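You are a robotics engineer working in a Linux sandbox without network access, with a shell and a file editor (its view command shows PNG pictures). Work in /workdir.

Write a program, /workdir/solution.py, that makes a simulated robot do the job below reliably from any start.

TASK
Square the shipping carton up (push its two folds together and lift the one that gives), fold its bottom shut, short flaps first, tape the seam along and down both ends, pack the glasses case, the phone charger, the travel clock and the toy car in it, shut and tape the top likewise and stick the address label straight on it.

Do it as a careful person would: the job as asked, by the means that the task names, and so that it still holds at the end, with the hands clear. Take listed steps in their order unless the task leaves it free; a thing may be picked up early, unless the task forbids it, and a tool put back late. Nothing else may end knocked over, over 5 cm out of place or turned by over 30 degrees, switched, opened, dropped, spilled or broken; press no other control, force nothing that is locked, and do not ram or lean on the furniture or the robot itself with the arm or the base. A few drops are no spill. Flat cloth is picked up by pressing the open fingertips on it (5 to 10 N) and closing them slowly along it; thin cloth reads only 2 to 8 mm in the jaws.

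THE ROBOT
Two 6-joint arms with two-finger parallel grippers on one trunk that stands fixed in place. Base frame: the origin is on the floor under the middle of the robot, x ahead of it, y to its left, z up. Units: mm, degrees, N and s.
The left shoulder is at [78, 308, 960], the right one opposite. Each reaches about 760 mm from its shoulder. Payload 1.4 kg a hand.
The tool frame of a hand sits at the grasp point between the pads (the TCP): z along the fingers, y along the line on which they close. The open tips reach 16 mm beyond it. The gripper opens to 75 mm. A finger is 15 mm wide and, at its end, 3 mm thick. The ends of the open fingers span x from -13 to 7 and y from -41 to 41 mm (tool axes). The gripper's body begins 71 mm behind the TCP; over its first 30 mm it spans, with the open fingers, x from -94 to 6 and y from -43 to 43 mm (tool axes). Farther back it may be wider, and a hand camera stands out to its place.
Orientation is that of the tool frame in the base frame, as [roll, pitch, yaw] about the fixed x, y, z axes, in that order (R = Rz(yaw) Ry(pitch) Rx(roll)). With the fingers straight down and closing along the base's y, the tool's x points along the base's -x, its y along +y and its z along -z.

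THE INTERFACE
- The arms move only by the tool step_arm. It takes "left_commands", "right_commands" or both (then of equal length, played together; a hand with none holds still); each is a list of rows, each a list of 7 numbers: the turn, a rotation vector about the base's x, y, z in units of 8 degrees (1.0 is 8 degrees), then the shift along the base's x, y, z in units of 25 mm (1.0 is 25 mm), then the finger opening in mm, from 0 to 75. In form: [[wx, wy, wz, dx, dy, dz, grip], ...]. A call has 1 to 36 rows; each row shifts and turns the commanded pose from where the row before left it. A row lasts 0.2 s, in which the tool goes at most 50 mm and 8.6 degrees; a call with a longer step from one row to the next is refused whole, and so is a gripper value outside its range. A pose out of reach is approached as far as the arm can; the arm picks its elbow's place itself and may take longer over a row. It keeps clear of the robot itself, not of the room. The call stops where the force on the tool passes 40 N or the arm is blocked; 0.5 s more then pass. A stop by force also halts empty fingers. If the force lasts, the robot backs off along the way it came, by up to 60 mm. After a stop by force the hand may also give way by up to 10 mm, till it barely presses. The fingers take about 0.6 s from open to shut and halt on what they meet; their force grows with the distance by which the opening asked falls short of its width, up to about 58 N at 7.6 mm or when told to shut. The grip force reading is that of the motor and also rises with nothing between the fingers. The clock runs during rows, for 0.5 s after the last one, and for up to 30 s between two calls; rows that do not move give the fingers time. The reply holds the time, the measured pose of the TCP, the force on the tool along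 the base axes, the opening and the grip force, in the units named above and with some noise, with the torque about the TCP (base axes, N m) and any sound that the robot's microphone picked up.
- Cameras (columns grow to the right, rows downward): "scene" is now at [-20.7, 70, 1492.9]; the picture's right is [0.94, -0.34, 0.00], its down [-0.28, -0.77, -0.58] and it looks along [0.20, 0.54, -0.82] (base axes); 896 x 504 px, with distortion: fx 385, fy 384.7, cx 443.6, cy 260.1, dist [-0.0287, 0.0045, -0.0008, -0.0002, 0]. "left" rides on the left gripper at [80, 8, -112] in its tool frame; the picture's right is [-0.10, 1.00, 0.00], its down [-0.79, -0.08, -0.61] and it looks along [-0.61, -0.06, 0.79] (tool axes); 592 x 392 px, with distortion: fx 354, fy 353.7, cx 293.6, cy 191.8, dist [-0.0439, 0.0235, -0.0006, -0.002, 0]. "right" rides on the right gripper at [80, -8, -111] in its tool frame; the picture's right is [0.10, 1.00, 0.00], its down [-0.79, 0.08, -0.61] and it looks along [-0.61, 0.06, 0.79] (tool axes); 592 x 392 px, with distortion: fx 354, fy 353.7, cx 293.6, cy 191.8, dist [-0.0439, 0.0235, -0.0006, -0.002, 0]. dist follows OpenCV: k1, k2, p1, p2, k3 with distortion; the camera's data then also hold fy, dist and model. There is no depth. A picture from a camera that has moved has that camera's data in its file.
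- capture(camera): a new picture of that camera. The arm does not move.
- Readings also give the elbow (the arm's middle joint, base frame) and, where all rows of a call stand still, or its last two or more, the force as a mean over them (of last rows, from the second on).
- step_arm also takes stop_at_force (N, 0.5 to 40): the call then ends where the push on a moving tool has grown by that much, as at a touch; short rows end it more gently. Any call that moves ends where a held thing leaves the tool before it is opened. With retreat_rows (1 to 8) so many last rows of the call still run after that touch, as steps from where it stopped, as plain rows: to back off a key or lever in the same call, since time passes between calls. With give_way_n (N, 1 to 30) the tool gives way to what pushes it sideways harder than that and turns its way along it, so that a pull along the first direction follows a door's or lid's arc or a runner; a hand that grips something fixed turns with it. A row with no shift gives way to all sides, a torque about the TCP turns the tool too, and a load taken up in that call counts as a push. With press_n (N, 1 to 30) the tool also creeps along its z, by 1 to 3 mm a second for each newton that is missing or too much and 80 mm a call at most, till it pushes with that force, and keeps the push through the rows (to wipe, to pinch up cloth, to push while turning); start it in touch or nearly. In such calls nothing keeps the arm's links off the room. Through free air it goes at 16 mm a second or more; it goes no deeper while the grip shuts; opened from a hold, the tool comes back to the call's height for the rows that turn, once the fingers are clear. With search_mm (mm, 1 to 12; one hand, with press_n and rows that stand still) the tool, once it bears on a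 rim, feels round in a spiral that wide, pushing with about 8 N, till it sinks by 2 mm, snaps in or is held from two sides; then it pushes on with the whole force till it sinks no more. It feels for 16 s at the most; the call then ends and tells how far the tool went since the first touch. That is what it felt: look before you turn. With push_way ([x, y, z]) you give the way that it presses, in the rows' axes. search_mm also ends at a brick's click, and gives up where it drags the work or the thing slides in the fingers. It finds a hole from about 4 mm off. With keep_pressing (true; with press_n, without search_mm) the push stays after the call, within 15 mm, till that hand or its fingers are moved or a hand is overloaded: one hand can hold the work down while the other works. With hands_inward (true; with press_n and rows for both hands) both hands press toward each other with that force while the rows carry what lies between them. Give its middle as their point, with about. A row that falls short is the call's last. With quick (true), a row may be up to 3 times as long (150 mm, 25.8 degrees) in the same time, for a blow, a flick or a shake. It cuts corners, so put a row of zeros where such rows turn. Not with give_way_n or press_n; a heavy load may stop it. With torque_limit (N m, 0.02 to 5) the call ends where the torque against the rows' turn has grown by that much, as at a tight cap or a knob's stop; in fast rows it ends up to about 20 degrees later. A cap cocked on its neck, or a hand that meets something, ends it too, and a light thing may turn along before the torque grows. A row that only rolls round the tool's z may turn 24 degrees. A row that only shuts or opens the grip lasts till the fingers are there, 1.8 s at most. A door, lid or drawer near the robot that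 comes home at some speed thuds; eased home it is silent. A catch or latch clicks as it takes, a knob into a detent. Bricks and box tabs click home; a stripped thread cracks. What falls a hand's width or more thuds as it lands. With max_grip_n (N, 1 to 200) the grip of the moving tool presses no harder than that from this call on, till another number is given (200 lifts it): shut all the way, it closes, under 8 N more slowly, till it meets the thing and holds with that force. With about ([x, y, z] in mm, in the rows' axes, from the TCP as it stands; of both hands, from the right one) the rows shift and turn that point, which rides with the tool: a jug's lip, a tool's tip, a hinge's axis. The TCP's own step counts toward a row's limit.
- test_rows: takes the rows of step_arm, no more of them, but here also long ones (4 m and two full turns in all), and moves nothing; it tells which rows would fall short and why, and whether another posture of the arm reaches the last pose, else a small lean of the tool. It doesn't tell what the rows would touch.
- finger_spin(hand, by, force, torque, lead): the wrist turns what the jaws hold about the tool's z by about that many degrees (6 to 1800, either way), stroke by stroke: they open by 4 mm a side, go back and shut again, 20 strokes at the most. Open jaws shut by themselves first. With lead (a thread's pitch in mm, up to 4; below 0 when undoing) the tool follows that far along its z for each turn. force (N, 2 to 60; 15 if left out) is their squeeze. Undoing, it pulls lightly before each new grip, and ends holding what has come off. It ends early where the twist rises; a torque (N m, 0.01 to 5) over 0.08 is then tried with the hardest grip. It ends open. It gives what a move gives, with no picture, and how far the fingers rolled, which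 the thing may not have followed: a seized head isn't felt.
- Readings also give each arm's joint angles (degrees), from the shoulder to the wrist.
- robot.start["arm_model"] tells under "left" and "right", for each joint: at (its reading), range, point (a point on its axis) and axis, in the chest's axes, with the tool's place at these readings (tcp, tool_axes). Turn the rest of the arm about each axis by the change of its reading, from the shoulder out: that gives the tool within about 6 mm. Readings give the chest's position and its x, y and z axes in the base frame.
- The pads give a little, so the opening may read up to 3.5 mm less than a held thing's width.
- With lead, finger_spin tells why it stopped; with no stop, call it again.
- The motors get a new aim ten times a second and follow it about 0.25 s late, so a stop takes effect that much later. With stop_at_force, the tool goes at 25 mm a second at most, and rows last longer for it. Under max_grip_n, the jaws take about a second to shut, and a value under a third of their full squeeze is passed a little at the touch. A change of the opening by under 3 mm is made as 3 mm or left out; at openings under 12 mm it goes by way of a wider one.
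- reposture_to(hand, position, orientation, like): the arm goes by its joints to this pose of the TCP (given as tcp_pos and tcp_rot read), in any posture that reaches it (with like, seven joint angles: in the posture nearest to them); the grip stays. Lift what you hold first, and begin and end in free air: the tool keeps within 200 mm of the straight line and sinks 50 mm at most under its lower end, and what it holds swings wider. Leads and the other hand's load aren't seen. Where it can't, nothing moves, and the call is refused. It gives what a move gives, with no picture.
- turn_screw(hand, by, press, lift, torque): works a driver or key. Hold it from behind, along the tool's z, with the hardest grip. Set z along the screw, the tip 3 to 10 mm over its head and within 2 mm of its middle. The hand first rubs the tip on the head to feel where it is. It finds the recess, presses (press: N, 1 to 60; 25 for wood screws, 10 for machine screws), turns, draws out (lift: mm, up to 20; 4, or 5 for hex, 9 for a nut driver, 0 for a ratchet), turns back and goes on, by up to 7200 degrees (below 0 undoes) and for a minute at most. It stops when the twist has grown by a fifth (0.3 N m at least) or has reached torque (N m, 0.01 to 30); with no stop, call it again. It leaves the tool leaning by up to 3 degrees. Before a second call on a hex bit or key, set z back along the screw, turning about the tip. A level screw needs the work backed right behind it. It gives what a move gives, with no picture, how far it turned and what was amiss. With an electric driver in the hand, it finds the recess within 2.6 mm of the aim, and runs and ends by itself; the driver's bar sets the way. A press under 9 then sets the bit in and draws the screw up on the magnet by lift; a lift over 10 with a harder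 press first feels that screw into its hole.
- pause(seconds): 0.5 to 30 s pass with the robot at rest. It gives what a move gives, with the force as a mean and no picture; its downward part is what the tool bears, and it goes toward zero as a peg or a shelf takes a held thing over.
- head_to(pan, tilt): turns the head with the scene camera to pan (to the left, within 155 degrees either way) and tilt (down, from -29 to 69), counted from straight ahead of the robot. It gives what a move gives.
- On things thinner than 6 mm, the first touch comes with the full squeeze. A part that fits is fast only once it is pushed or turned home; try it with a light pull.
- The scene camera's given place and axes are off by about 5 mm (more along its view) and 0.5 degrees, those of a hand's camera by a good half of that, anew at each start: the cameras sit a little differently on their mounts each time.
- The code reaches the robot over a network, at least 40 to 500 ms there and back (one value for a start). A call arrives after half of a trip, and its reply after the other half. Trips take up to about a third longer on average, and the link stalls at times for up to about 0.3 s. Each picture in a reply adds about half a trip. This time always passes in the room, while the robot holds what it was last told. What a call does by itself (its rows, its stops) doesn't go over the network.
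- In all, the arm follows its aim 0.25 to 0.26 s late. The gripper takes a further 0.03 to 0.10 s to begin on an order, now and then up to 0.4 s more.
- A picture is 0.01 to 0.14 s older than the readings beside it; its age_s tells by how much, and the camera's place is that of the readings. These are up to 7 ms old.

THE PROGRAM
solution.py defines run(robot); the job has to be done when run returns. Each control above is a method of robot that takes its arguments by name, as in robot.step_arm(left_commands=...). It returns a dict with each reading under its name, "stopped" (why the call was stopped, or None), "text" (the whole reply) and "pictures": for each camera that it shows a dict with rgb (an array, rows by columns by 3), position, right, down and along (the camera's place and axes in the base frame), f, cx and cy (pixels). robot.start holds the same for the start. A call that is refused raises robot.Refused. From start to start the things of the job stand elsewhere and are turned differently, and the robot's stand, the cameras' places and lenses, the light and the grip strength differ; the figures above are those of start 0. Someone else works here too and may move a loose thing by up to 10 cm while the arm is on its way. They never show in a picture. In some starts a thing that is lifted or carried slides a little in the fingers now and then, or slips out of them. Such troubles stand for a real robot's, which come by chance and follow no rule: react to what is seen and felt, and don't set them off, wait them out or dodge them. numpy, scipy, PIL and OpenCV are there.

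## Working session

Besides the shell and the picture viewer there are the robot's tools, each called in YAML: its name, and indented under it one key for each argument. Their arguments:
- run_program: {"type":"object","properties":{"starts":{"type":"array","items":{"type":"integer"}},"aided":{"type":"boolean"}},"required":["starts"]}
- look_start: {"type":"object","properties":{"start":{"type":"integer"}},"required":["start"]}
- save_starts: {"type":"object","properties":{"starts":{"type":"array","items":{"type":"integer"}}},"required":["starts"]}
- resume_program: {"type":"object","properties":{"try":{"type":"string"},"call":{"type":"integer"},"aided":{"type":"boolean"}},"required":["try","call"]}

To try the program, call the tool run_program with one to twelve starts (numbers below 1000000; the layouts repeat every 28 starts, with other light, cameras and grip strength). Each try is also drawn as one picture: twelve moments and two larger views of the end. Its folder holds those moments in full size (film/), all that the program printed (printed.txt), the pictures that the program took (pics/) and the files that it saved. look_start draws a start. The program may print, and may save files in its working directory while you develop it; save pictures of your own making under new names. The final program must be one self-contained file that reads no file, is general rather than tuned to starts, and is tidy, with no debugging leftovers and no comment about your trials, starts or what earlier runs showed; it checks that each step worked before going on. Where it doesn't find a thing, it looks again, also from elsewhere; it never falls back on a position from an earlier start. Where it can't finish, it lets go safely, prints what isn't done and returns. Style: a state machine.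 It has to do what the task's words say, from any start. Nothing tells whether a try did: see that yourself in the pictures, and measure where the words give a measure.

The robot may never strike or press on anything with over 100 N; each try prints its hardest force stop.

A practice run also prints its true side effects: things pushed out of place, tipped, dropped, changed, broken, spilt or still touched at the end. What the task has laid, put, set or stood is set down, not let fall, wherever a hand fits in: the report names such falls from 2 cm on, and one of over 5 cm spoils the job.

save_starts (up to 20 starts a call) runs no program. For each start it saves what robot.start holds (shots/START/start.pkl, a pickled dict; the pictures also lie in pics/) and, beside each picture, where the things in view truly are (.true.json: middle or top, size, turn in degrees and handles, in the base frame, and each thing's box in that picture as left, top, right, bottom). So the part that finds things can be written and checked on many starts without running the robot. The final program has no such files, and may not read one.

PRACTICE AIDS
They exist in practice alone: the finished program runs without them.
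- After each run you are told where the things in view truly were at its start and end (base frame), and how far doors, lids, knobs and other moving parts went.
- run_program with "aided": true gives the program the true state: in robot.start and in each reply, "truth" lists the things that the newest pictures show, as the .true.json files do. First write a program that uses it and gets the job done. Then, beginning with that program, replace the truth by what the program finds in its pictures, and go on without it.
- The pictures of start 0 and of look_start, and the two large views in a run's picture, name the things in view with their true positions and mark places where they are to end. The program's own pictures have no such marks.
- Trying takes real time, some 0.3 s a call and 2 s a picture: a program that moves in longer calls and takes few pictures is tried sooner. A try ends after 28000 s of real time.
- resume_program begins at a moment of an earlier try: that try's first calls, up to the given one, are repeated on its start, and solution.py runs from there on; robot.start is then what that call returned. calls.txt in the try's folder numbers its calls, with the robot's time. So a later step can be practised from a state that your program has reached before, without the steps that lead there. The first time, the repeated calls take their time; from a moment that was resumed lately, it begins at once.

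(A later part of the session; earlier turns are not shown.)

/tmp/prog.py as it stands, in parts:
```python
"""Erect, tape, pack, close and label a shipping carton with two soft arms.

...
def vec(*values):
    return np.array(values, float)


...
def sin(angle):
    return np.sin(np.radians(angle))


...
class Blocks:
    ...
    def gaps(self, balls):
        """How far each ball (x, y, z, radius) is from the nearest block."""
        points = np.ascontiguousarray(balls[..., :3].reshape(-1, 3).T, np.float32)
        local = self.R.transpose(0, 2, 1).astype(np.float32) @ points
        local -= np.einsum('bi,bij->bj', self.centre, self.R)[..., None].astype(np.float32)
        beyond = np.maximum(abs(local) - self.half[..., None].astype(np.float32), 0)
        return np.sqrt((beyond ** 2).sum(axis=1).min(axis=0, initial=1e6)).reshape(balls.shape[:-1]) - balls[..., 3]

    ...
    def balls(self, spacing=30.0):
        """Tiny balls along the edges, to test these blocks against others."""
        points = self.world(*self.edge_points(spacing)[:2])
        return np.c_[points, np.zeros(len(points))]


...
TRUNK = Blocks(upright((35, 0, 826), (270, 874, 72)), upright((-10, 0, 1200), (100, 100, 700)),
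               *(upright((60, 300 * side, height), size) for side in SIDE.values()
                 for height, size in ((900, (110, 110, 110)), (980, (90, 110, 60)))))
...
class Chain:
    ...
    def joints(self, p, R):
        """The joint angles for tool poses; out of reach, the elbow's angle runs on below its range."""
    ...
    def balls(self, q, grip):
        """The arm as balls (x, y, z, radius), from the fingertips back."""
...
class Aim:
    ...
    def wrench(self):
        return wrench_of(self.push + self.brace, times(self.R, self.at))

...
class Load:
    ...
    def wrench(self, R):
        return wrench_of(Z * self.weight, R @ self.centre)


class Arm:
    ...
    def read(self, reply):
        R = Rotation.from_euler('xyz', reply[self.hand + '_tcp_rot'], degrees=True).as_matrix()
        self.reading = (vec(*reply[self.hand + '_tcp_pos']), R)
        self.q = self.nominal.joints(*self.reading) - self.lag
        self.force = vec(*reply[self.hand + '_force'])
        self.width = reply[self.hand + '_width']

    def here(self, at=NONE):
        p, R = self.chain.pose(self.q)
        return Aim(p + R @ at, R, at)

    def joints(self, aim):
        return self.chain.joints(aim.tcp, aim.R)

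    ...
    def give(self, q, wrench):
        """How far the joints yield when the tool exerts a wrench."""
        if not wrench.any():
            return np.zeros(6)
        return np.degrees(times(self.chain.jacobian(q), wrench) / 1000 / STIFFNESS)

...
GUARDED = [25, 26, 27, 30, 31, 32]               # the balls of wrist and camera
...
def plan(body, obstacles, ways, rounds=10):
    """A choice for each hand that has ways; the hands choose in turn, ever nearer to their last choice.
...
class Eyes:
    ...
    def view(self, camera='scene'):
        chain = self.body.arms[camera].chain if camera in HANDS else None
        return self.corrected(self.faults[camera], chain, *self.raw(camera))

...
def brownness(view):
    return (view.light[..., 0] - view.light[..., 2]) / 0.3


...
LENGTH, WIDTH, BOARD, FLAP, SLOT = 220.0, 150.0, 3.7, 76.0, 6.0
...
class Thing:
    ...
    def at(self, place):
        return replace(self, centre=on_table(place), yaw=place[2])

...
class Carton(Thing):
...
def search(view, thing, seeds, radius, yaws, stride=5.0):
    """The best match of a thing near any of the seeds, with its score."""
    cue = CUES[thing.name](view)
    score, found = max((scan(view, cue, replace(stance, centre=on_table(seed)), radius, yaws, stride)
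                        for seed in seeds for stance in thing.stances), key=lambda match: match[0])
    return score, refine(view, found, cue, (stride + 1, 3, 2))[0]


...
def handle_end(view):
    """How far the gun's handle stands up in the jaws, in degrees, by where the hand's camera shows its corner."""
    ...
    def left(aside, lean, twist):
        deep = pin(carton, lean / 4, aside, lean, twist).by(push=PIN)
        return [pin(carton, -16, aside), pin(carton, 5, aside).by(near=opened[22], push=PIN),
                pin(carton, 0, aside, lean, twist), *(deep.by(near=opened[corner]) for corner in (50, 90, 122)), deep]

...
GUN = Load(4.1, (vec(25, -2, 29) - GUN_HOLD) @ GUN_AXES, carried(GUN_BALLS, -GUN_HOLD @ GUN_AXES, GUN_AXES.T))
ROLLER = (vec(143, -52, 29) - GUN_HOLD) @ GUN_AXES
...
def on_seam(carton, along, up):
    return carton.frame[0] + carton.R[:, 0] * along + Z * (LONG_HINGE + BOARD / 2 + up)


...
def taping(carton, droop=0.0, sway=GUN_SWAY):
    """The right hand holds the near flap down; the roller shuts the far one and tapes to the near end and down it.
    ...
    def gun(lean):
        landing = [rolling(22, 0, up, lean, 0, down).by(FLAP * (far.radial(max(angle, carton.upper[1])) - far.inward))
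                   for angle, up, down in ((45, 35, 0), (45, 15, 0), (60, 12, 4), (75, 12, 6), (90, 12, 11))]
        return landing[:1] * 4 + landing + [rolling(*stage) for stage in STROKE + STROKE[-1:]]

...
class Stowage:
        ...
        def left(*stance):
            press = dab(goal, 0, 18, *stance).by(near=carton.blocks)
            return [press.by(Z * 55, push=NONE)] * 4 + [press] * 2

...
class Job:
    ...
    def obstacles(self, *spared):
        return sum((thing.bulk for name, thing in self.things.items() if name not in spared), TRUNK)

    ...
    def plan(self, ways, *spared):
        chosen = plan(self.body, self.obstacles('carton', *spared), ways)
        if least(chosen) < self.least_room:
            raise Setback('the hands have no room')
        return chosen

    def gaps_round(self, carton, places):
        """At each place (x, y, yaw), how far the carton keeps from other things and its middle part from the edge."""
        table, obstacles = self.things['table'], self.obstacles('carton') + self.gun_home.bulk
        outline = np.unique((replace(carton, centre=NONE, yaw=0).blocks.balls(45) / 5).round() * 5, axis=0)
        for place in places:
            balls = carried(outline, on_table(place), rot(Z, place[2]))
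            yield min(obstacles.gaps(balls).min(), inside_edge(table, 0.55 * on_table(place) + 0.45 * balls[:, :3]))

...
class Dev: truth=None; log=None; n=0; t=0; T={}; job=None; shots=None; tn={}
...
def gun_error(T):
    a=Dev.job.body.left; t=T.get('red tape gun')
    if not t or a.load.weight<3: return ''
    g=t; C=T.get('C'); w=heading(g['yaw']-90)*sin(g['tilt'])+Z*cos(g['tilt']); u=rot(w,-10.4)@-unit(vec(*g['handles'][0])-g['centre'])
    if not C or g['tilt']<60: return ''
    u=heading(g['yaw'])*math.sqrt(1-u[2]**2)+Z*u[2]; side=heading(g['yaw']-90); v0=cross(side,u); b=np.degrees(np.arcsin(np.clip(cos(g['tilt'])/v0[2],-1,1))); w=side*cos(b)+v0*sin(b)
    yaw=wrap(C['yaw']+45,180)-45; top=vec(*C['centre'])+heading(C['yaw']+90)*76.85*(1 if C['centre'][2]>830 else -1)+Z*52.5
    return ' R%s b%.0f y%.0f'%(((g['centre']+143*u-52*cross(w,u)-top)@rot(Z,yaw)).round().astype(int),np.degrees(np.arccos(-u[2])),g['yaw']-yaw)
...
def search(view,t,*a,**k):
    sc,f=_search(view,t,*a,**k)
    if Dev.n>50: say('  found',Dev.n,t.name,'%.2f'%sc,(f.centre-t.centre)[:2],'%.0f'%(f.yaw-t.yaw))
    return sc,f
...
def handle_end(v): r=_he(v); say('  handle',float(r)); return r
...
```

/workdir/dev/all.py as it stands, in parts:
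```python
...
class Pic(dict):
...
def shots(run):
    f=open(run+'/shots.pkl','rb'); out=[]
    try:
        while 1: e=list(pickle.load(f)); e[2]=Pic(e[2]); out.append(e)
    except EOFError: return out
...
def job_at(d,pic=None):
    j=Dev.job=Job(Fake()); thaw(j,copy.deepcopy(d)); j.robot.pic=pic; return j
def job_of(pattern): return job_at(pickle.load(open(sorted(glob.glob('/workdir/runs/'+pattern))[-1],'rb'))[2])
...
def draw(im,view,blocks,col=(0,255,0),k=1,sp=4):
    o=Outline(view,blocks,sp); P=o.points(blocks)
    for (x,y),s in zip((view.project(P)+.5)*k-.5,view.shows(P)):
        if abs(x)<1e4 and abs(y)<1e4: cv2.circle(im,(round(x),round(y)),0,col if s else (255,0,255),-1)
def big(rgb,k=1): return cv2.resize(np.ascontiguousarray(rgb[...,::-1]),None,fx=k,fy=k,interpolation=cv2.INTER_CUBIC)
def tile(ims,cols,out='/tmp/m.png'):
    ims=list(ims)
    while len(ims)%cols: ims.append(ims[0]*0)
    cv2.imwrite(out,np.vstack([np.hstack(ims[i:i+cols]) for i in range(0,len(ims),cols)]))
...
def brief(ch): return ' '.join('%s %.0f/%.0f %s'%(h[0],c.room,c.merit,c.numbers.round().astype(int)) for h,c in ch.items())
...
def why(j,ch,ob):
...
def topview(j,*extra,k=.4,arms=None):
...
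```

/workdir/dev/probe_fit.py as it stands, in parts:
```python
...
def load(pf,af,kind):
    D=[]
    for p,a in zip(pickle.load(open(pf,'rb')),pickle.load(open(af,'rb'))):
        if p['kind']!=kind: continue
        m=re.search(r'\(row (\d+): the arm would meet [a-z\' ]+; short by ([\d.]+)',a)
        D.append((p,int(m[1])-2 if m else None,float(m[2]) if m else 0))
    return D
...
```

```bash
cd /workdir && sed -n '/== tape/,$p' runs/095_start70/log.txt | grep -v "reco \|back \|restate\|found\|put_\|set_\|take " | cut -c1-200 | head -70
```

```text
== tape 172 t 486.2 cpu 177.2
  plan l 25/20 [33 42  0] r 25/23 [35 18  0]
178 perf l 2,0,4 p0 w75 r 0,1,1 p0 w74 kbf=53 fbf=46 C=462,81,866/-29/90
  seen 181 (492 148 -28.5) S c90 [90 51 90 53] -> (487 150 -28.1) S c90 [90 51 90 47] 0.95 err [-11.   1.   1.] 0.9 kbf=53 fbf=46
  seen 181 (464 137 -29.8) S c90 [90 51 90 53] -> (487 150 -28.1) S c90 [90 51 90 47] 0.95 err [-11.   1.   1.] 0.9 kbf=53 fbf=46
  plan l 25/25 [  0   0 101 280]
  plan l 25/25 [ 0 60]
  plan l 25/25 [ 0 60]
  handle 9.5
  plan l 25/25 [48] r 25/19 [ 75  38  76 146]
  handle 9.6
  plan l 25/25 [48] r 25/19 [ 75  38  76 146]
202 tape r -2,-2,-10 p14 w0 kbf=53 ktf=3 C=465,82,866/-27/90 R[12 10 80] b47 y-2
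203 tape l -1,0,4 p0 w22 kbf=53 ktf=3 C=465,82,866/-27/90 R[12  9 66] b48 y-3
  >> 208 heard: rip, rip, rip, rip
  >> 209 heard: rip
209 tape l 8,-6,11 p6 w22 r -1,-2,-10 p14 w0  C=466,83,866/-28/90 R[-124  -11  -19] b58 y-2
  >> 210 heard: rip, snap
211 tape l -1,-1,0 p0 w22 r 4,-1,-1 p0 w0  C=465,78,866/-30/90 R[-161   -7   20] b42 y-1
  seen 218 (487 150 -28.1) S c90 [90 90 90 90] -> (495 145 -29.9) S c90 [90 90 90 90] 0.90 err [-8.  0.  1.] 0.1 
  seen 218 (487 150 -28.1) S c90 [90 51 90 47] -> (495 145 -29.8) S c90 [90 88 90 85] 0.92 err [-8. -0.  1.] 0.2 
  tape ##########
  tape ########
== tape 219 t 631.4 cpu 210.5
  plan l 25/23 [44 30  0] r 25/22 [31 18  0]
227 perf l 0,-3,1 p0 w75 r 0,0,1 p0 w75  C=576,135,866/69/90
  seen 230 (496 155 -110.0) S c90 [90 90 90 90] -> (495 163 -110.1) S c90 [90 90 90 90] 0.94 err [-153.   54.    1.] -179.1 
  seen 230 (495 145 -209.9) S c90 [90 90 90 90] -> (538 180 -200.4) S c90 [90 90 90 90] 0.43 err [-12. 117.   1.] -269.4 
  plan l 25/23 [39 29  0] r 25/23 [36 19  0]
239 perf l 1,-3,1 p0 w75 r -1,-2,-2 p0 w75  C=520,214,866/152/90
  seen 242 (476 140 -28.0) S c90 [90 90 90 90] -> (476 146 -27.4) S c90 [90 90 90 90] 0.95 err [ -79. -136.    1.] -179.4 
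  seen 242 (495 163 -110.1) S c90 [90 90 90 90] -> (522 162 -116.8) S c90 [90 90 90 90] 0.55 err [-67. -17.   1.] -268.8 
  plan l 25/24 [43 21  0] r 25/25 [45  6  0]
249 perf l 1,-1,0 p0 w75 r 1,0,1 p0 w75  C=537,211,866/147/90
  seen 252 (486 143 -34.0) S c90 [90 90 90 90] -> (486 146 -32.5) S c90 [90 90 90 90] 0.92 err [ -92. -129.    1.] -179.5 
  seen 252 (476 146 -27.4) S c90 [90 90 90 90] -> (486 146 -32.5) S c90 [90 90 90 90] 0.93 err [ -92. -129.    1.] -179.5 
  plan l 25/24 [42 18  0] r 25/25 [47  6  0]
258 perf l 1,-1,0 p0 w75 r 1,-1,0 p0 w75  C=523,211,866/152/90
  seen 261 (476 143 -29.5) S c90 [90 90 90 90] -> (479 143 -27.7) S c90 [90 90 90 90] 0.93 err [ -79. -136.    1.] -179.7 
  seen 261 (486 146 -32.5) S c90 [90 90 90 90] -> (479 143 -27.7) S c90 [90 90 90 90] 0.94 err [ -79. -136.    1.] -179.7 
  plan l 25/24 [40 16  0] r 25/25 [47  6  0]
266 perf l 1,-1,-1 p0 w75 r 1,0,-2 p0 w75  C=534,213,866/147/90
  seen 269 (483 146 -34.0) S c90 [90 90 90 90] -> (483 149 -33.2) S c90 [90 90 90 90] 0.91 err [ -93. -128.    1.] -180.2 
  seen 269 (479 143 -27.7) S c90 [90 90 90 90] -> (483 149 -33.1) S c90 [90 90 90 90] 0.90 err [ -93. -128.    1.] -180.1 
  plan l 25/25 [  0   0 101 280]
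  plan l 25/25 [ 0 60]
  plan l 25/25 [ 0 60]
  handle 9.6
SETBACK the hands have no room ['tape', 'begin', 'g', 'plan']
== recover 283 t 844.9 cpu 257.0
  seen 296 (483 149 -33.1) S c90 [90 90 90 90] -> (483 149 -33.0) S c90 [90 90 90 90] 0.92 err [ -93. -129.    1.] -180.0 
== tape 296 t 867.6 cpu 257.4
  plan l 25/24 [40 16  0] r 25/25 [49  7  0]
303 perf l 0,-2,3 p0 w75 r 0,-1,-2 p0 w75  C=522,195,866/152/90
  seen 306 (472 125 -31.7) S c90 [90 90 90 90] -> (478 126 -27.5) S c90 [90 90 90 90] 0.93 err [ -80. -137.    1.] -179.5 
  seen 306 (483 149 -33.0) S c90 [90 90 90 90] -> (478 126 -27.5) S c90 [90 90 90 90] 0.93 err [ -80. -137.    1.] -179.5 
  plan l 25/23 [ 38 -29   0] r 25/25 [45  0  0]
310 perf l -1,-3,1 p0 w75 r -1,1,0 p0 w75  C=520,187,866/145/90
  seen 312 (467 124 -34.7) S c90 [90 90 90 90] -> (468 124 -34.9) S c90 [90 90 90 90] 0.89 err [ -96. -126.    1.] -179.9 
  seen 312 (478 126 -27.5) S c90 [90 90 90 90] -> (468 124 -35.0) S c90 [90 90 90 90] 0.89 err [ -96. -126.    1.] -180.0 
  plan l 25/25 [  0   0 101 280]
  plan l 25/25 [ 0 60]
  plan l 25/25 [ 0 60]
  handle 9.0
  plan l 15/15 [48] r 25/21 [ 74  31  89 145]
  handle 9.2
  plan l 14/14 [48] r 25/21 [ 74  31  89 145]
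333 tape r -6,-6,-9 p14 w0 ktf=-3 C=523,191,866/145/90 R[12 -8 34] b47 y-1
334 tape l -1,0,2 p0 w22 ktf=-3 C=523,191,866/145/90 R[ 12 -10  17] b47 y-1
  >> 337 heard: rip, rip, rip, rip
```

```bash
cd /workdir && sed -n '/>> 337 heard/,$p' runs/095_start70/log.txt | grep  "tape\|heard\|handle" | cut -c1-150 | head -50; for s in 68 73 76; do echo == $s; grep  "tape l\|  tape\|heard.*\(rip\|snap\)\|SETB" runs/095_start$s/log.txt | sed 's/ C=[^ ]*//; s/rw=..//; s/ w[0-9]*//g' | cut -c1-110; done
```

```text
  >> 337 heard: rip, rip, rip, rip
338 tape l 5,-6,8 p6 w22 r -4,-6,-9 p14 w0 ktf=-4 C=526,191,866/144/90 R[-125  -17  -21] b57 y-1
  >> 339 heard: snap
340 tape l -2,0,-3 p0 w22 r 0,-2,-6 p0 w0  C=528,185,866/144/90 R[-160   -9   20] b42 y-2
  tape #####################
  tape ........
SETBACK the tape has not stuck all the way ['tape', 'check_tape']
== tape 356 t 1040.9 cpu 294.6
  handle 9.3
  handle 9.5
388 tape r -9,-5,-10 p14 w0 ktf=-6 C=540,212,866/153/90 R[16 -4 35] b47 y0
389 tape l -1,1,2 p0 w22 ktf=-6 C=540,212,866/153/90 R[13 -4 17] b47 y0
  >> 391 heard: rip, rip, rip, rip
392 tape l 7,-6,9 p6 w22 r -6,-5,-9 p14 w0 ktf=-5 C=546,211,866/152/90 R[-125  -16  -20] b58 y0
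  >> 393 heard: snap
394 tape l -4,0,-3 p0 w22 r 1,-3,-4 p0 w0  C=552,203,866/152/90 R[-168   -6   19] b41 y0
  tape #####################
  tape ........
SETBACK the tape has not stuck all the way ['tape', 'check_tape']
== tape 411 t 1188.2 cpu 321.7
  handle 9.1
  handle 9.4
433 tape r -7,-7,-10 p14 w0 ktf=-5 C=555,208,866/152/90 R[ 11 -14  36] b47 y-1
434 tape l 0,1,5 p0 w22 ktf=-5 C=555,209,866/152/90 R[ 12 -15  23] b48 y-1
440 tape l 7,-9,12 p6 w22 r -3,-7,-10 p14 w0 ktf=-6 C=559,208,869/152/90 R[-124  -24  -19] b58 y-2
442 tape l -3,-1,-1 p0 w22 r 1,-2,-5 p0 w0  C=564,201,866/151/90 R[-166  -17   21] b41 y-1
  tape #####################
  tape ........
SETBACK the tape has not stuck all the way ['tape', 'check_tape']
== 68
SETBACK something is in the hand'say ['tape', 'make_room', 'shift_carton', 'perform', 'begin', 'approach', 'se
265 tape l 6,0,12 p0 kbf=42 R[21 21 80] b48 y-1
  >> 270 heard: rip, rip, rip, rip
  >> 271 heard: rip
271 tape l 2,-6,4 p6 r 1,-2,-4 p14  R[-121   -3  -28] b57 y-2
  >> 272 heard: rip, snap
273 tape l -1,-1,-2 p0 r 0,0,-2 p0  R[-150   -4   19] b41 y-3
  tape ##########
  tape ########
327 tape l -1,3,0 p0 ktf=-3 R[ 7 -6 15] b46 y-1
  >> 330 heard: rip, rip, rip, rip
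331 tape l 4,-9,7 p6 r -7,-5,-5 p14 ktf=-3 R[-128  -16  -22] b58 y-3
  >> 332 heard: rip, snap
333 tape l -3,0,-3 p0 r 0,-1,-7 p0  R[-161   -4   21] b42 y-3
  tape #####################
  tape .#######
SETBACK the armas stopped (stopped in row 6 (right hand): the held thing left the tool; the commanded pose is 
SETBACK the armas stopped (stopped in row 7 (left hand): the held thing left the tool; the commanded pose is n
617 tape l 0,-3,4 p0 ktf=53  R[17 12 62] b47 y-1
  >> 620 heard: rip, rip, rip, rip
  >> 621 heard: rip
621 tape l 3,-5,6 p6 r 4,0,-4 p14  R[-128   -9  -28] b57 y-1
  >> 622 heard: rip, snap, rip, snap
623 tape l -1,-1,0 p0 r 2,-1,0 p0  R[-156  -12   18] b42 y1
  tape ##########
  tape ########
675 tape l -1,-1,2 p0  R[20 -5 17] b47 y-1
  >> 680 heard: rip, rip, rip, rip
681 tape l 7,-8,10 p6 r -11,-9,-6 p14  R[-122  -14  -22] b57 y-2
  >> 682 heard: snap, rip, snap
683 tape l -3,-1,-2 p0 r 2,-2,-5 p0  R[-154  -22   19] b41 y1
  tape #####################
  tape #.......
SETBACK the tape has not stuck all theay ['tape', 'check_tape']
722 tape l 0,0,3 p0  R[20 -1 19] b48 y0
  >> 727 heard: rip, rip, rip, rip
  >> 728 heard: rip
728 tape l 8,-8,12 p6 r -8,-9,-6 p14  R[-122  -11  -18] b59 y-2
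  >> 729 heard: rip, snap, rip, snap
730 tape l -3,0,-2 p0 r -2,-2,-7 p0  R[-154  -16   21] b42 y1
  tape #####################
  tape ########
== 73
208 tape l -1,-2,3 p0 kbf=53 R[25 12 63] b48 y-2
  >> 213 heard: rip, rip, rip, rip
  >> 214 heard: rip
214 tape l 3,3,7 p6 r 1,-2,-4 p14  R[-122    7  -30] b56 y0
  >> 215 heard: rip, snap
216 tape l 1,1,3 p0 r -1,-2,-3 p0  R[-147    6   17] b42 y2
  tape ##########
  tape ########
269 tape l 0,-3,7 p0  R[22  2 15] b48 y-1
  >> 274 heard: rip, rip, rip, rip
  >> 275 heard: snap, rip
275 tape l -8,-2,-9 p6 r -3,-9,-3 p14  R[-127   -1  -46] b55 y-3
  >> 276 heard: snap
277 tape l -5,4,-8 p0 r 1,-3,-1 p0  R[-159   -6    4] b40 y2
  tape #####################
  tape ######..
SETBACK the tape has not stuck all theay ['tape', 'check_tape']
322 tape l 1,0,5 p0  R[20 -1 14] b48 y-2
  >> 327 heard: rip, rip, rip, rip
  >> 328 heard: rip
328 tape l -6,-2,-5 p6 r -7,-8,-3 p14  R[-129   -1  -42] b56 y-3
  >> 329 heard: snap
330 tape l -3,4,-5 p0 r -1,-3,-2 p0  R[-157   -6    8] b41 y1
  tape #####################
  tape ########
549 tape l 0,-1,6 p0 ktf=53  R[19 16 63] b49 y0
  >> 552 heard: rip, rip, rip, rip
  >> 553 heard: rip
553 tape l 3,3,1 p6 r 1,-3,-4 p14  R[-129   10  -36] b56 y1
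  >> 554 heard: rip, snap, rip, snap
555 tape l -1,0,-1 p0 r 3,-2,2 p0  R[-160   -4   11] b41 y2
  tape ##########
  tape ########
609 tape l 0,0,-1 p0  R[23  3 11] b48 y0
  >> 610 heard: rip, rip, rip, rip
  >> 611 heard: snap, rip
611 tape l 2,2,2 p6 r -5,-7,-4 p14  R[-121    2  -34] b56 y0
  >> 612 heard: rip, snap, rip, snap
613 tape l -3,-1,-5 p0 r 3,-2,-2 p0  R[-158   -7   10] b41 y3
  tape .####################
SETBACK the tape has not stuck all theay ['tape', 'check_tape']
651 tape l -1,-3,1 p0  R[27  2 13] b49 y0
  >> 655 heard: rip, rip, rip, rip
  >> 656 heard: rip
656 tape l 4,1,4 p6 r -6,-8,-4 p14  R[-123   -2  -34] b56 y2
  >> 657 heard: rip, snap, rip, snap
658 tape l 1,-3,1 p0 r 1,-2,-2 p0  R[-149   -9   14] b42 y3
  tape #####################
  tape ########
== 76
SETBACK the armas stopped (stopped in row 7 (left hand): the held thing left the tool; the commanded pose is n
247 tape l 0,-2,3 p0 kbf=53 R[22 12 65] b47 y0
  >> 249 heard: rip, rip, rip, rip, rip
  >> 250 heard: rip
250 tape l -3,-3,-6 p6 r 1,-2,-4 p14  R[-123    2  -35] b53 y0
  >> 251 heard: rip, snap
252 tape l 1,-4,3 p0 r 1,-1,-5 p0  R[-144   -5   22] b41 y1
  tape ##########
  tape ########
308 tape l 0,1,4 p0  R[15  1 13] b47 y3
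  >> 311 heard: rip, rip, rip, rip
  >> 312 heard: rip
312 tape l -3,-1,-4 p6 r -4,-8,-4 p14  R[-129    3  -38] b54 y2
  >> 313 heard: rip, snap
314 tape l -2,-1,1 p0 r -2,-3,-9 p0  R[-163   -8   14] b40 y4
  tape #####################
  tape ########
SETBACK the armas stopped (stopped in row 9 (right hand): the held thing left the tool; the commanded pose is 
SETBACK the armas stopped (stopped in row 7 (right hand): the held thing left the tool; the commanded pose is 
608 tape l -1,-1,6 p0 ktf=53  R[17 16 63] b47 y0
  >> 611 heard: rip, rip, rip, rip
  >> 612 heard: rip
612 tape l 1,3,-2 p6 r 6,-2,-3 p14  R[-129   10  -33] b55 y4
  >> 613 heard: rip, snap, rip, rip, snap
614 tape l 0,-1,-3 p0 r 4,-1,3 p0  R[-155   -2   16] b41 y3
  tape ##########
  tape ########
675 tape l -2,0,1 p0  R[24 -3 10] b46 y-1
  >> 680 heard: rip, rip, rip, rip
  >> 681 heard: snap, rip
681 tape l -6,0,-9 p6 r -1,-7,-3 p14  R[-121    1  -42] b54 y0
  >> 682 heard: snap, rip, snap
683 tape l -2,2,-2 p0 r 5,0,-1 p0  R[-148   -9   12] b40 y1
  tape .####################
SETBACK the tape has not stuck all theay ['tape', 'check_tape']
725 tape l 1,-2,5 p0  R[26  1 15] b47 y1
  >> 729 heard: rip, rip, rip, rip, rip
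  >> 730 heard: rip
730 tape l -2,-1,1 p6 r -2,-9,-3 p14  R[-122    4  -32] b55 y1
  >> 731 heard: rip, snap, rip, snap
732 tape l 1,4,-2 p0 r 5,-3,4 p0  R[-149    1   16] b40 y3
  tape #####################
  tape ########
SETBACK the label is not in the hand ['stick_label']
SETBACK the label is not to be seen ['take_label', 'look_closely']
SETBACK the label is not to be seen ['take_label', 'look_closely']
SETBACK the label is not to be seen ['take_label', 'look_closely']
```

```bash
cd /workdir && cat > /tmp/a.py <<'E'
exec(open('/workdir/dev/all.py').read())
ims=[]
for run in ('runs/095_start70','runs/095_start73'):
    S=[e for e in shots(run) if e[6]=='tape' and e[1]=='left' and e[5][-2]=='tape']
    print([e[0] for e in S])
    for e in S[:2]+S[-1:]:
        j=job_at(e[3],e[2]); c=j.things['carton']; view=j.eyes.view('left')
        im=big(e[2]['rgb'],1); draw(im,view,c.blocks); ims.append(im)
tile(ims,2)
E
python3 /tmp/a.py
```

```text
[201, 332, 387, 432]
[206, 267, 320, 547, 607, 649]
```

View /tmp/m.png

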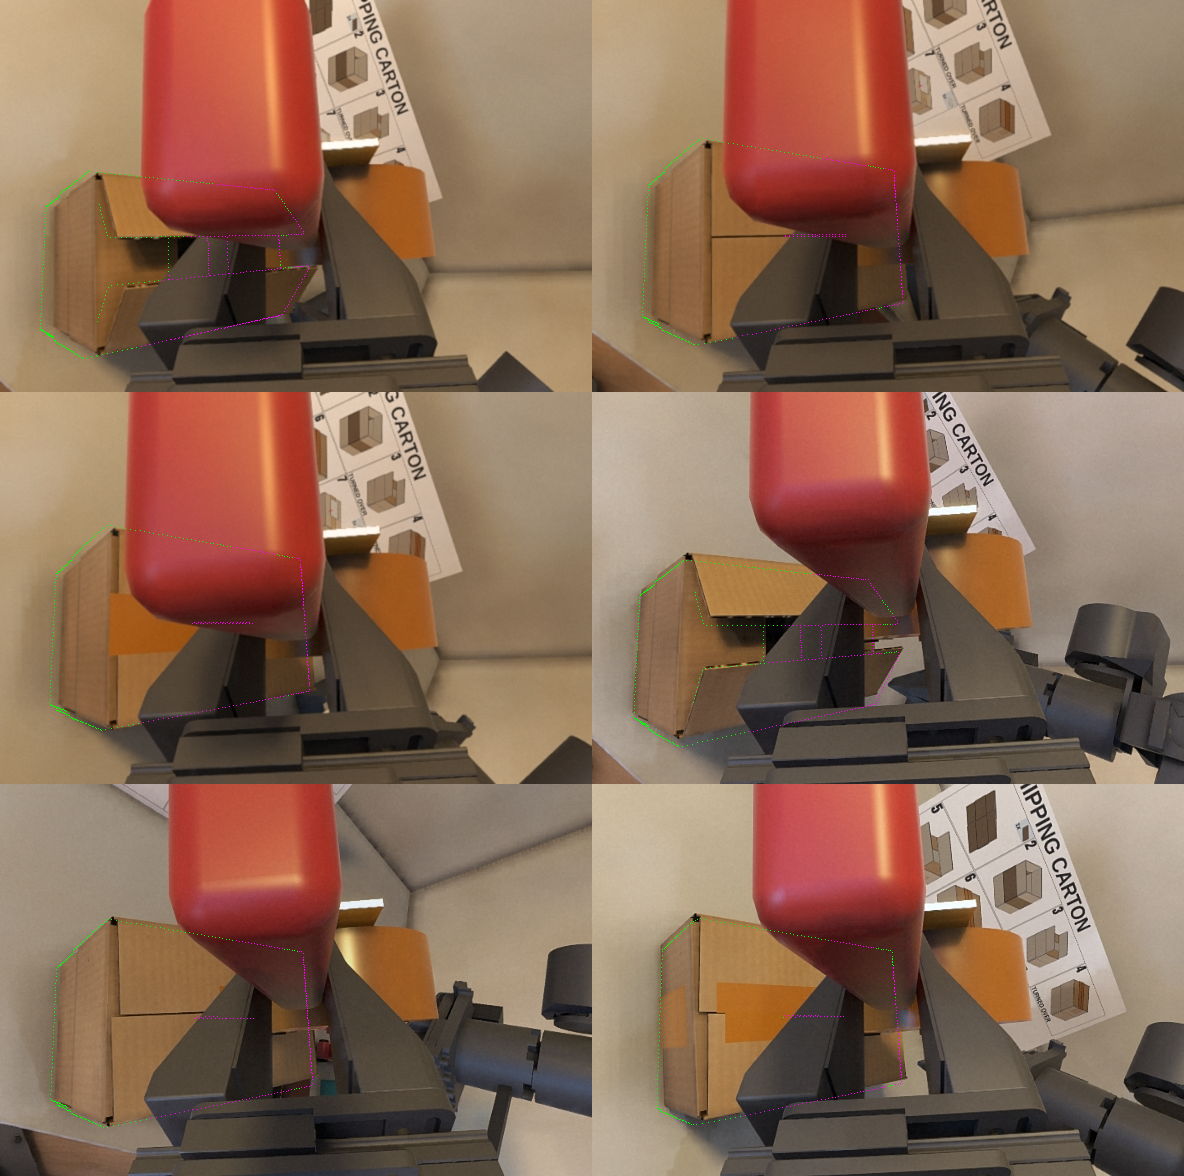

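```bash
cd /workdir && cat > /tmp/a.py <<'E'
exec(open('/workdir/dev/all.py').read())
Dev.log=open('/dev/null','w')
D=[]
for run in sorted(glob.glob('runs/09[145]_*')):
    S=[e for e in shots(run) if e[6]=='tape' and e[1]=='left' and e[5][-2] in('tape','take_gun')]
    for a,e in zip(S,S[1:]):
        if e[5][-2]!='tape': continue
        D.append((run[5:8]+run[-2:],a,e))
pickle.dump([(r,[a[0],a[1],dict(a[2]),*a[3:]],[e[0],e[1],dict(e[2]),*e[3:]]) for r,a,e in D],open('/tmp/gunpics.pkl','wb')); print(len(D))
E
python3 /tmp/a.py; ls -la /tmp/gunpics.pkl; cat > /tmp/b.py <<'E'
exec(open('/workdir/dev/all.py').read())
Dev.log=open('/dev/null','w')
rows=[]
def tail(view):
    b=brownness(view); cx,cy,f=view.K[0,2],view.K[1,2],view.K[0,0]
    p=b[:,int(cx+.29*f):int(cx+.34*f)].mean(axis=1); d=p[4:]-p[:-4]
    top=100+d[100:200].argmax(); bot=top+75+d[top+75:top+115].argmin()
    q=b[top+25:top+60].mean(axis=0); col=400+(q[4:]-q[:-4])[400:470].argmin()
    return (top+2-cy)/f*354,(bot+2-cy)/f*354,(col+2-cx)/f*354,d[top],-d[bot]
for r,a,e in pickle.load(open('/tmp/gunpics.pkl','rb')):
    j=job_at(a[3],Pic(a[2])); v0=j.eyes.view('left')
    j=job_at(e[3],Pic(e[2])); view=j.eyes.view('left'); c=j.things['carton']
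    T={t['name'].replace('shipping carton','C'):t for t in e[4]}
    try: h0,h1=handle_end(v0),handle_end(view)
    except Setback: continue
    s=gun_error(T); m=re.search(r'R\[(.*)\]',s)
    bel=(j.body.left.here(ROLLER).point-on_seam(c,0,0))@c.R
    err=vec(*map(float,m[1].split()))-bel if m else vec(np.nan,np.nan,np.nan)
    rows.append((int(r),e[0],*err,h0,h1,*tail(v0),*tail(view),*j.eyes.faults['left']))
R=np.array(rows); np.save('/tmp/gun.npy',R); print(len(R),np.isfinite(R[:,2]).sum())
np.set_printoptions(linewidth=200,precision=1,suppress=True,threshold=100000); print(R[np.isfinite(R[:,2])][::4,:17])
E
python3 /tmp/b.py
```

```text
117
-rw-r--r-- 1 agent agent 71557232 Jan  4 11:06 /tmp/gunpics.pkl
117 117
[[9141.   357.    -7.7   -6.1    0.7    6.3    6.2  -45.8   51.2  140.4    2.2    1.5  -44.8   51.2  140.4    3.6    2.1]
 [9143.   350.    -6.8   -6.2   -1.9    7.5    7.5  -36.8   53.2  132.4    1.6    2.4  -36.8   52.2  133.4    2.7    2.8]
 [9144.   263.   -11.6   -1.6    0.8    6.     6.1  -45.8   49.2  139.4    2.2    1.9  -45.8   48.2  139.4    2.6    2.3]
 [9144.   458.   -11.    -2.6   -0.2    5.7    5.8  -47.8   47.2  138.4    2.2    1.9  -47.8   46.2  139.4    2.7    2.4]
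 [9145.   199.    -0.5    2.3    0.     6.7    8.9  -41.8   50.2  141.4    1.9    0.8  -46.8   46.2  140.4    3.5    1.9]
 [9145.   611.    -3.    -3.7   -2.5    7.2    7.1  -41.8   50.2  139.4    2.     0.9  -40.8   50.2  139.4    3.6    1.3]
 [9148.   296.   -10.     2.6   -1.5    8.5   10.3  -35.8   58.2  141.4    2.6    1.3  -38.8   55.2  140.4    3.1    2. ]
 [9149.   530.   -10.2   -1.9    3.9    5.5    5.4  -47.8   49.2  133.4    1.7    1.   -46.8   44.2  132.4    2.7    2.3]
 [9151.   198.    -2.3   -6.1    4.4    5.9    5.8  -47.8   53.2  144.4    1.9    1.2  -44.8   53.2  144.4    3.4    1.8]
 [9453.   514.     0.6   -2.4    2.1    5.     4.9  -52.8   43.2  149.4    1.7    0.3  -50.8   37.2  149.4    3.     0.9]
 [9454.   464.    -8.8   -5.1    0.1    7.9    7.9  -38.8   52.2  139.4    2.3    1.7  -37.8   53.2  139.4    3.3    1.8]
 [9455.   477.    -3.4    7.2   -0.9    5.9    8.7  -46.8   45.2  138.4    2.3    1.5  -52.8   38.2  137.4    3.5    3.2]
 [9457.   630.     4.1  -10.4   -4.8    7.4    7.5  -33.8   58.2  137.4    2.     0.9  -33.8   58.2  137.4    3.4    1.1]
 [9458.   560.    -1.3   -2.2   -0.7    6.4    6.4  -45.8   46.2  138.4    2.2    1.2  -44.8   46.2  138.4    2.8    1.1]
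 [9459.   780.    14.8   -8.2  -18.     9.     9.1  -25.8   59.2  130.4    1.8    1.1  -25.8   58.2  130.4    3.     1.1]
 [9461.   556.   -15.4   -3.7    1.6    7.1    7.4  -39.8   58.2  142.4    2.4    0.9  -39.8   57.2  143.4    3.3    1.1]
 [9462.   523.    -7.8   -7.     0.2    6.2    6.2  -43.8   39.2  147.4    2.3    0.6  -43.8   40.2  147.4    3.5    0.9]
 [9463.   754.    -4.    -5.4   -4.     8.5    8.7  -31.8   58.2  135.4    2.2    1.5  -31.8   57.2  136.4    3.6    1.9]
 [9464.   204.    -9.9   -6.6   -1.6    7.7    7.8  -35.8   57.2  135.4    1.6    1.2  -35.8   56.2  135.4    2.4    2.7]
 [9464.   621.    -8.2   -7.1   -1.9    7.     7.   -39.8   55.2  136.4    1.7    1.1  -38.8   55.2  136.4    2.6    2.5]
 [9565.   631.    -7.7   -2.2   -0.1    8.3    8.4  -35.8   49.2  143.4    2.3    0.7  -36.8   44.2  144.4    2.7    0.9]
 [9567.   645.    -5.7   -4.1   -2.2    8.     7.9  -34.8   46.2  144.4    2.1    0.8  -33.8   44.2  143.4    2.7    0.8]
 [9568.   673.    -2.7   -7.9   -1.1    6.     6.1  -42.8   42.2  148.4    1.9    0.5  -42.8   36.2  148.4    2.8    0.8]
 [9570.   387.    -8.3   -7.2   -0.4    9.3    9.5  -27.8   66.2  134.4    1.7    2.   -28.8   65.2  134.4    2.8    2.8]
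 [9571.   524.    -9.6   -7.7   -3.1    4.4    4.3  -52.8   43.2  143.4    2.1    0.8  -51.8   43.2  143.4    2.8    1.2]
 [9573.   320.    -1.4   -5.5   -7.4    6.1    6.1  -46.8   46.2  138.4    2.2    1.3  -46.8   46.2  138.4    2.8    1.6]
 [9574.   206.    -2.6    5.2   -0.2    6.1    8.   -44.8   43.2  143.4    2.5    0.8  -47.8   42.2  142.4    3.6    0.8]
 [9575.   202.    -0.6   -7.6   -2.6    6.6    6.7  -42.8   41.2  144.4    1.9    0.9  -41.8   38.2  144.4    3.6    0.9]
 [9576.   245.    -2.3   -8.8   -1.5    7.     7.1  -39.8   56.2  137.4    2.2    2.2  -38.8   55.2  137.4    3.     3. ]
 [9576.   723.     1.3   -5.6   -5.9    7.4    7.4  -39.8   55.2  137.4    2.4    2.6  -38.8   55.2  136.4    2.6    2.9]]
```

```bash
cd /workdir && cat > /tmp/c.py <<'E'
import numpy as np
np.set_printoptions(linewidth=200,precision=2,suppress=True)
R=np.load('/tmp/gun.npy'); names='run n ex ey ez h0 h1 t0 b0 c0 _ _ t1 b1 c1 _ _ fx fy fz rx ry rz'.split(); col=lambda n:R[:,names.index(n)]
def fit(y,*xs):
    A=np.column_stack([np.ones(len(R))]+[col(x) for x in xs]); k=np.linalg.lstsq(A,col(y),rcond=None)[0]; r=col(y)-A@k; print(y,xs,k,'sd %.1f'%r.std(),np.percentile(r,(0,5,95,100)))
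for y in ('ey','ex','ez'):
    fit(y); fit(y,'h0','h1'); fit(y,'t1'); fit(y,'t1','h1'); fit(y,'t1','h1','h0'); fit(y,'t1','h1','fy','rx'); fit(y,'t1','h1','h0','fy','rx','c1','fx','ry','fz')
E
python3 /tmp/c.py
```

```text
ey () [-4.22] sd 4.3 [-6.76 -4.62  8.95 18.99]
ey ('h0', 'h1') [-2.52 -4.03  3.62] sd 2.8 [-7.7  -4.8   4.45  7.34]
ey ('t1',) [-15.78  -0.28] sd 4.0 [-7.71 -4.23  7.88 16.45]
ey ('t1', 'h1') [-50.45  -0.65   2.74] sd 2.4 [-6.18 -3.55  4.42  7.81]
ey ('t1', 'h1', 'h0') [-53.28  -0.68   2.67   0.27] sd 2.4 [-6.03 -3.5   4.43  7.85]
ey ('t1', 'h1', 'fy', 'rx') [-51.98  -0.69   2.65  -0.31  -0.24] sd 2.4 [-6.08 -3.59  4.26  8.16]
ey ('t1', 'h1', 'h0', 'fy', 'rx', 'c1', 'fx', 'ry', 'fz') [16.87 -0.62  2.78 -0.94 -0.43  1.05 -0.43 -0.65 -9.28  0.1 ] sd 2.1 [-4.74 -3.19  3.65  6.62]
ex () [-6.] sd 5.0 [-11.65  -7.33   8.8   20.76]
ex ('h0', 'h1') [-4.58 -0.33  0.11] sd 5.0 [-11.83  -7.14   8.64  21.27]
ex ('t1',) [-8.03 -0.05] sd 5.0 [-11.85  -7.13   8.55  21.54]
ex ('t1', 'h1') [-8.63 -0.06  0.05] sd 5.0 [-11.84  -7.14   8.57  21.54]
ex ('t1', 'h1', 'h0') [-9.83 -0.07  0.01  0.12] sd 5.0 [-11.84  -7.16   8.56  21.59]
ex ('t1', 'h1', 'fy', 'rx') [-7.08 -0.01  0.14  0.32  0.17] sd 5.0 [-11.84  -6.97   8.62  20.83]
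ex ('t1', 'h1', 'h0', 'fy', 'rx', 'c1', 'fx', 'ry', 'fz') [159.95  -0.12  -0.56   1.47   0.68   1.85  -1.27  -2.04 -16.05   1.05] sd 4.0 [-10.33  -6.85   6.56   8.73]
ez () [-1.47] sd 3.1 [-16.49  -4.57   3.68   5.88]
ez ('h0', 'h1') [ 2.82 -0.4  -0.23] sd 3.1 [-15.13  -4.34   3.71   5.27]
ez ('t1',) [-6.01 -0.11] sd 3.1 [-14.76  -4.44   3.77   5.53]
ez ('t1', 'h1') [-2.14 -0.07 -0.31] sd 3.1 [-14.79  -4.34   3.6    5.27]
ez ('t1', 'h1', 'h0') [-4.04 -0.09 -0.36  0.18] sd 3.1 [-14.71  -4.36   3.6    5.27]
ez ('t1', 'h1', 'fy', 'rx') [-3.15 -0.1  -0.37 -0.22  0.25] sd 3.0 [-14.31  -4.91   3.72   5.15]
ez ('t1', 'h1', 'h0', 'fy', 'rx', 'c1', 'fx', 'ry', 'fz') [-125.83    0.      0.19   -1.28   -0.66    0.11    0.95    1.42    6.7    -0.79] sd 1.8 [-6.59 -3.1   2.53  3.86]
```

```bash
cd /workdir && cat > /tmp/b.py <<'E'
exec(open('/workdir/dev/all.py').read())
Dev.log=open('/dev/null','w')
rows=[]
for r,a,e in pickle.load(open('/tmp/gunpics.pkl','rb')):
    if r<'094': continue
    j=job_at(e[3],Pic(e[2])); c=j.things['carton']
    T={t['name'].replace('shipping carton','C'):t for t in e[4]}
    R0=vec(*map(float,re.search(r'R\[(.*)\]',gun_error(T))[1].split()))
    L=open('runs/%s_start%s/log.txt'%(r[:3],r[3:])).read().split('\n')
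    I=[i for i,l in enumerate(L) if re.match(r'\d+ tape [lr]',l) and e[0]<int(l.split()[0])<e[0]+14]
    if len(I)<4: continue
    try:
        Rs=[vec(*map(float,re.search(r'R\[(.*?)\]',L[i])[1].split())) for i in I[:4]]
        Cs=[(vec(*map(float,re.search(r'C=(.*?)/',L[i])[1].split(',')))+.5-T['C']['centre'])@c.R for i in I[:4]]
    except TypeError: continue
    miss=vec(*map(float,L[I[2]].split()[3].split(',')))@c.R
    res=[l.split()[1] for l in L[I[3]:I[3]+16] if l.startswith('  tape ')]
    ok=all('.' not in x[1:] for x in res) and len(res)==2
    off=FLAP*(1-sin(max(45,c.upper[1])))
    rows.append((int(r),e[0],j.strips,R0[1]-off,Rs[1][1]-off,Rs[2][1]-3,Rs[2][2],*miss,*Cs[0][:2],*Cs[2][:2],*Cs[3][:2],ok))
R=np.array(rows); np.set_printoptions(linewidth=200,precision=0,suppress=True,threshold=100000)
print('run n strips | aside: pic land wall | up | miss along across up | carton shift after hold, wall, end | ok'); print(R[R[:,-1]==0]); np.set_printoptions(precision=1)
for k in range(4): print(k,(R[:,2]==k).sum(),R[R[:,2]==k][:,3:].mean(0),'\n    ',R[R[:,2]==k][:,3:].std(0))
E
python3 /tmp/b.py
```

```text
run n strips | aside: pic land wall | up | miss along across up | carton shift after hold, wall, end | ok
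[[9463.  358.    0.   -1.   -2.   -6.  -35.    4.   -5.   -2.    2.    2.    1.    8.   -1.   -1.    0.]
 [9463.  754.    2.    1.   -0.   13.  -41.   -6.   -0.   -2.    0.    1.    0.    1.    0.    1.    0.]
 [9463.  799.    2.    4.    3.   16.  -40.   -4.   -1.   -4.    0.    1.    0.    1.    0.    1.    0.]
 [9463.  834.    2.   10.   11.   21.  -40.   -5.   -1.   -4.    0.    1.    0.    1.    0.    1.    0.]
 [9463.  877.    2.   -3.   -4.   12.  -36.   -5.    2.    0.    0.    1.    0.    2.    0.    2.    0.]
 [9568.  673.    3.   -4.   -5.  -17.  -22.   10.   -3.   10.    0.    1.    1.    1.   12.    8.    0.]
 [9570.  332.    1.   -3.  -10.  -20.  -21.    8.   -2.    8.    0.    6.    3.    7.    8.    4.    0.]
 [9570.  387.    1.    4.   -4.  -19.  -20.    9.   -2.    9.   -0.    8.    6.   10.   15.    5.    0.]
 [9570.  432.    1.   -8.  -15.  -27.  -19.   10.   -5.   12.    1.    6.    4.    8.   12.    5.    0.]
 [9573.  267.    1.    2.    2.   -4.  -46.   -1.   -8.   -9.   -1.    1.   -1.    2.    7.    6.    0.]
 [9573.  607.    3.    3.    3.   -1.  -34.    1.    3.    2.    0.    1.    2.    2.   17.    7.    0.]
 [9576.  673.    3.   -2.   -3.   -2.  -42.   -3.   -5.   -9.   -0.    1.   -0.    1.    5.    4.    0.]]
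0 19 [ -1.5  -3.   -3.  -25.1   4.6  -1.6   4.5   1.3   1.8   1.6   3.1   1.4  -0.8   0.9] 
     [3.  3.6 4.6 4.9 2.9 2.8 4.4 1.  1.4 1.  2.  2.4 1.6 0.2]
1 22 [  1.2  -3.5  -7.  -26.4   6.1  -4.3   4.7   0.1   4.1   1.4   5.4   6.8   4.7   0.8] 
     [5.6 4.8 8.5 7.6 4.1 2.3 5.9 0.4 2.2 1.8 2.8 3.9 2.2 0.4]
2 21 [  2.3   0.6   4.  -29.    1.3  -0.1   1.9   0.1   0.7   0.2   1.2   1.2   2.    0.8] 
     [5.8 4.1 7.7 6.2 3.7 2.7 3.1 0.1 0.  0.3 0.6 1.6 1.5 0.4]
3 19 [  0.2  -0.3  -2.7 -27.8   4.4  -2.    3.9  -0.    0.7   1.    1.5   5.9   3.8   0.8] 
     [4.4 3.3 5.8 5.5 3.5 2.7 4.5 0.2 0.2 1.9 1.5 4.6 2.6 0.4]
```

```bash
cd /workdir && cat > /tmp/a.py <<'E'
exec(open('/workdir/dev/all.py').read())
j=job_of('095_start70/s0296*'); c=j.things['carton']; ob=j.obstacles('carton')
for p in [(476,146,-27.4),(486,146,-32.5),(479,143,-27.7),(483,149,-33.2),(481,143,-31),(468,124,-35),(487,150,-28.1),(500,120,-35),(520,120,-38)]:
    s=c.at(vec(*p)); ch=plan(j.body,ob,taping(s)); print(p,brief(ch),why(j,ch,ob),round(next(j.gaps_round(c,[vec(*p)]))))
    arm=j.body.left; out=[]
    for a in ch['left'].aims:
        q=arm.joints(a); t=arm.nominal.balls(q+arm.give(q,a.wrench+GUN.wrench(a.R)),0)[GUARDED]; out.append(int(TRUNK.gaps(t).min()))
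    print('    told',out)
cv2.imwrite('/tmp/m.png',topview(j,k=.55))
E
python3 /tmp/a.py
```

```text
(476, 146, -27.4) l -3/-3 [48] r 25/20 [ 76  37  82 138] l[48] -3:hi3@11 | r[ 76  37  82 138]  41
    told [162, 162, 162, 162, 162, 163, 165, 166, 168, 92, 92, 68, 55, 71, 36, 94, 121, 104, 101, 101]
(486, 146, -32.5) l 7/7 [48] r 25/20 [ 76  38  79 148] l[48] 7:ob38@12 | r[ 76  38  79 148]  37
    told [168, 168, 168, 168, 168, 168, 170, 171, 173, 81, 104, 86, 52, 72, 44, 101, 142, 101, 137, 137]
(479, 143, -27.7) l 5/5 [48] r 25/20 [ 76  37  82 138] l[48] 5:hi3@11 | r[ 76  37  82 138]  37
    told [164, 164, 164, 164, 164, 164, 166, 167, 170, 94, 95, 70, 57, 72, 38, 96, 123, 107, 104, 104]
(483, 149, -33.2) l 2/2 [48] r 25/20 [ 75  36  75 149] l[48] 2:ob38@12 | r[ 75  36  75 149]  40
    told [167, 167, 167, 167, 167, 167, 169, 169, 171, 77, 101, 84, 49, 68, 38, 96, 144, 97, 140, 140]
(481, 143, -31) l 20/20 [48] r 25/20 [ 76  38  79 148] l[48] 20:ob38@11 | r[ 76  38  79 148]  35
    told [164, 164, 164, 164, 164, 164, 166, 167, 169, 85, 107, 84, 51, 74, 45, 103, 133, 102, 121, 121]
(468, 124, -35) l 14/14 [48] r 25/21 [ 73  31  90 146] l[48] 14:ob38@12 | r[ 73  31  90 146]  18
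    told [150, 150, 150, 150, 150, 150, 151, 152, 154, 79, 102, 80, 46, 70, 44, 98, 125, 96, 112, 112]
(487, 150, -28.1) l 25/25 [48] r 25/19 [ 75  38  76 146] l[48]  | r[ 75  38  76 146]  42
    told [171, 171, 171, 171, 171, 171, 173, 174, 176, 92, 111, 87, 57, 76, 43, 102, 133, 108, 120, 120]
(500, 120, -35) l 8/8 [48] r 25/20 [ 78  36  80 147] l[48] 8:ob38@12 | r[ 78  36  80 147]  9
    told [172, 172, 172, 172, 172, 173, 175, 176, 178, 92, 116, 96, 62, 85, 58, 115, 144, 116, 139, 139]
(520, 120, -38) l 3/3 [48] r 25/19 [ 73  35  83 128] l[48] 3:ob38@12 | r[ 73  35  83 128]  7
    told [188, 188, 188, 188, 188, 188, 191, 192, 194, 93, 120, 101, 67, 80, 43, 104, 163, 123, 165, 165]
```

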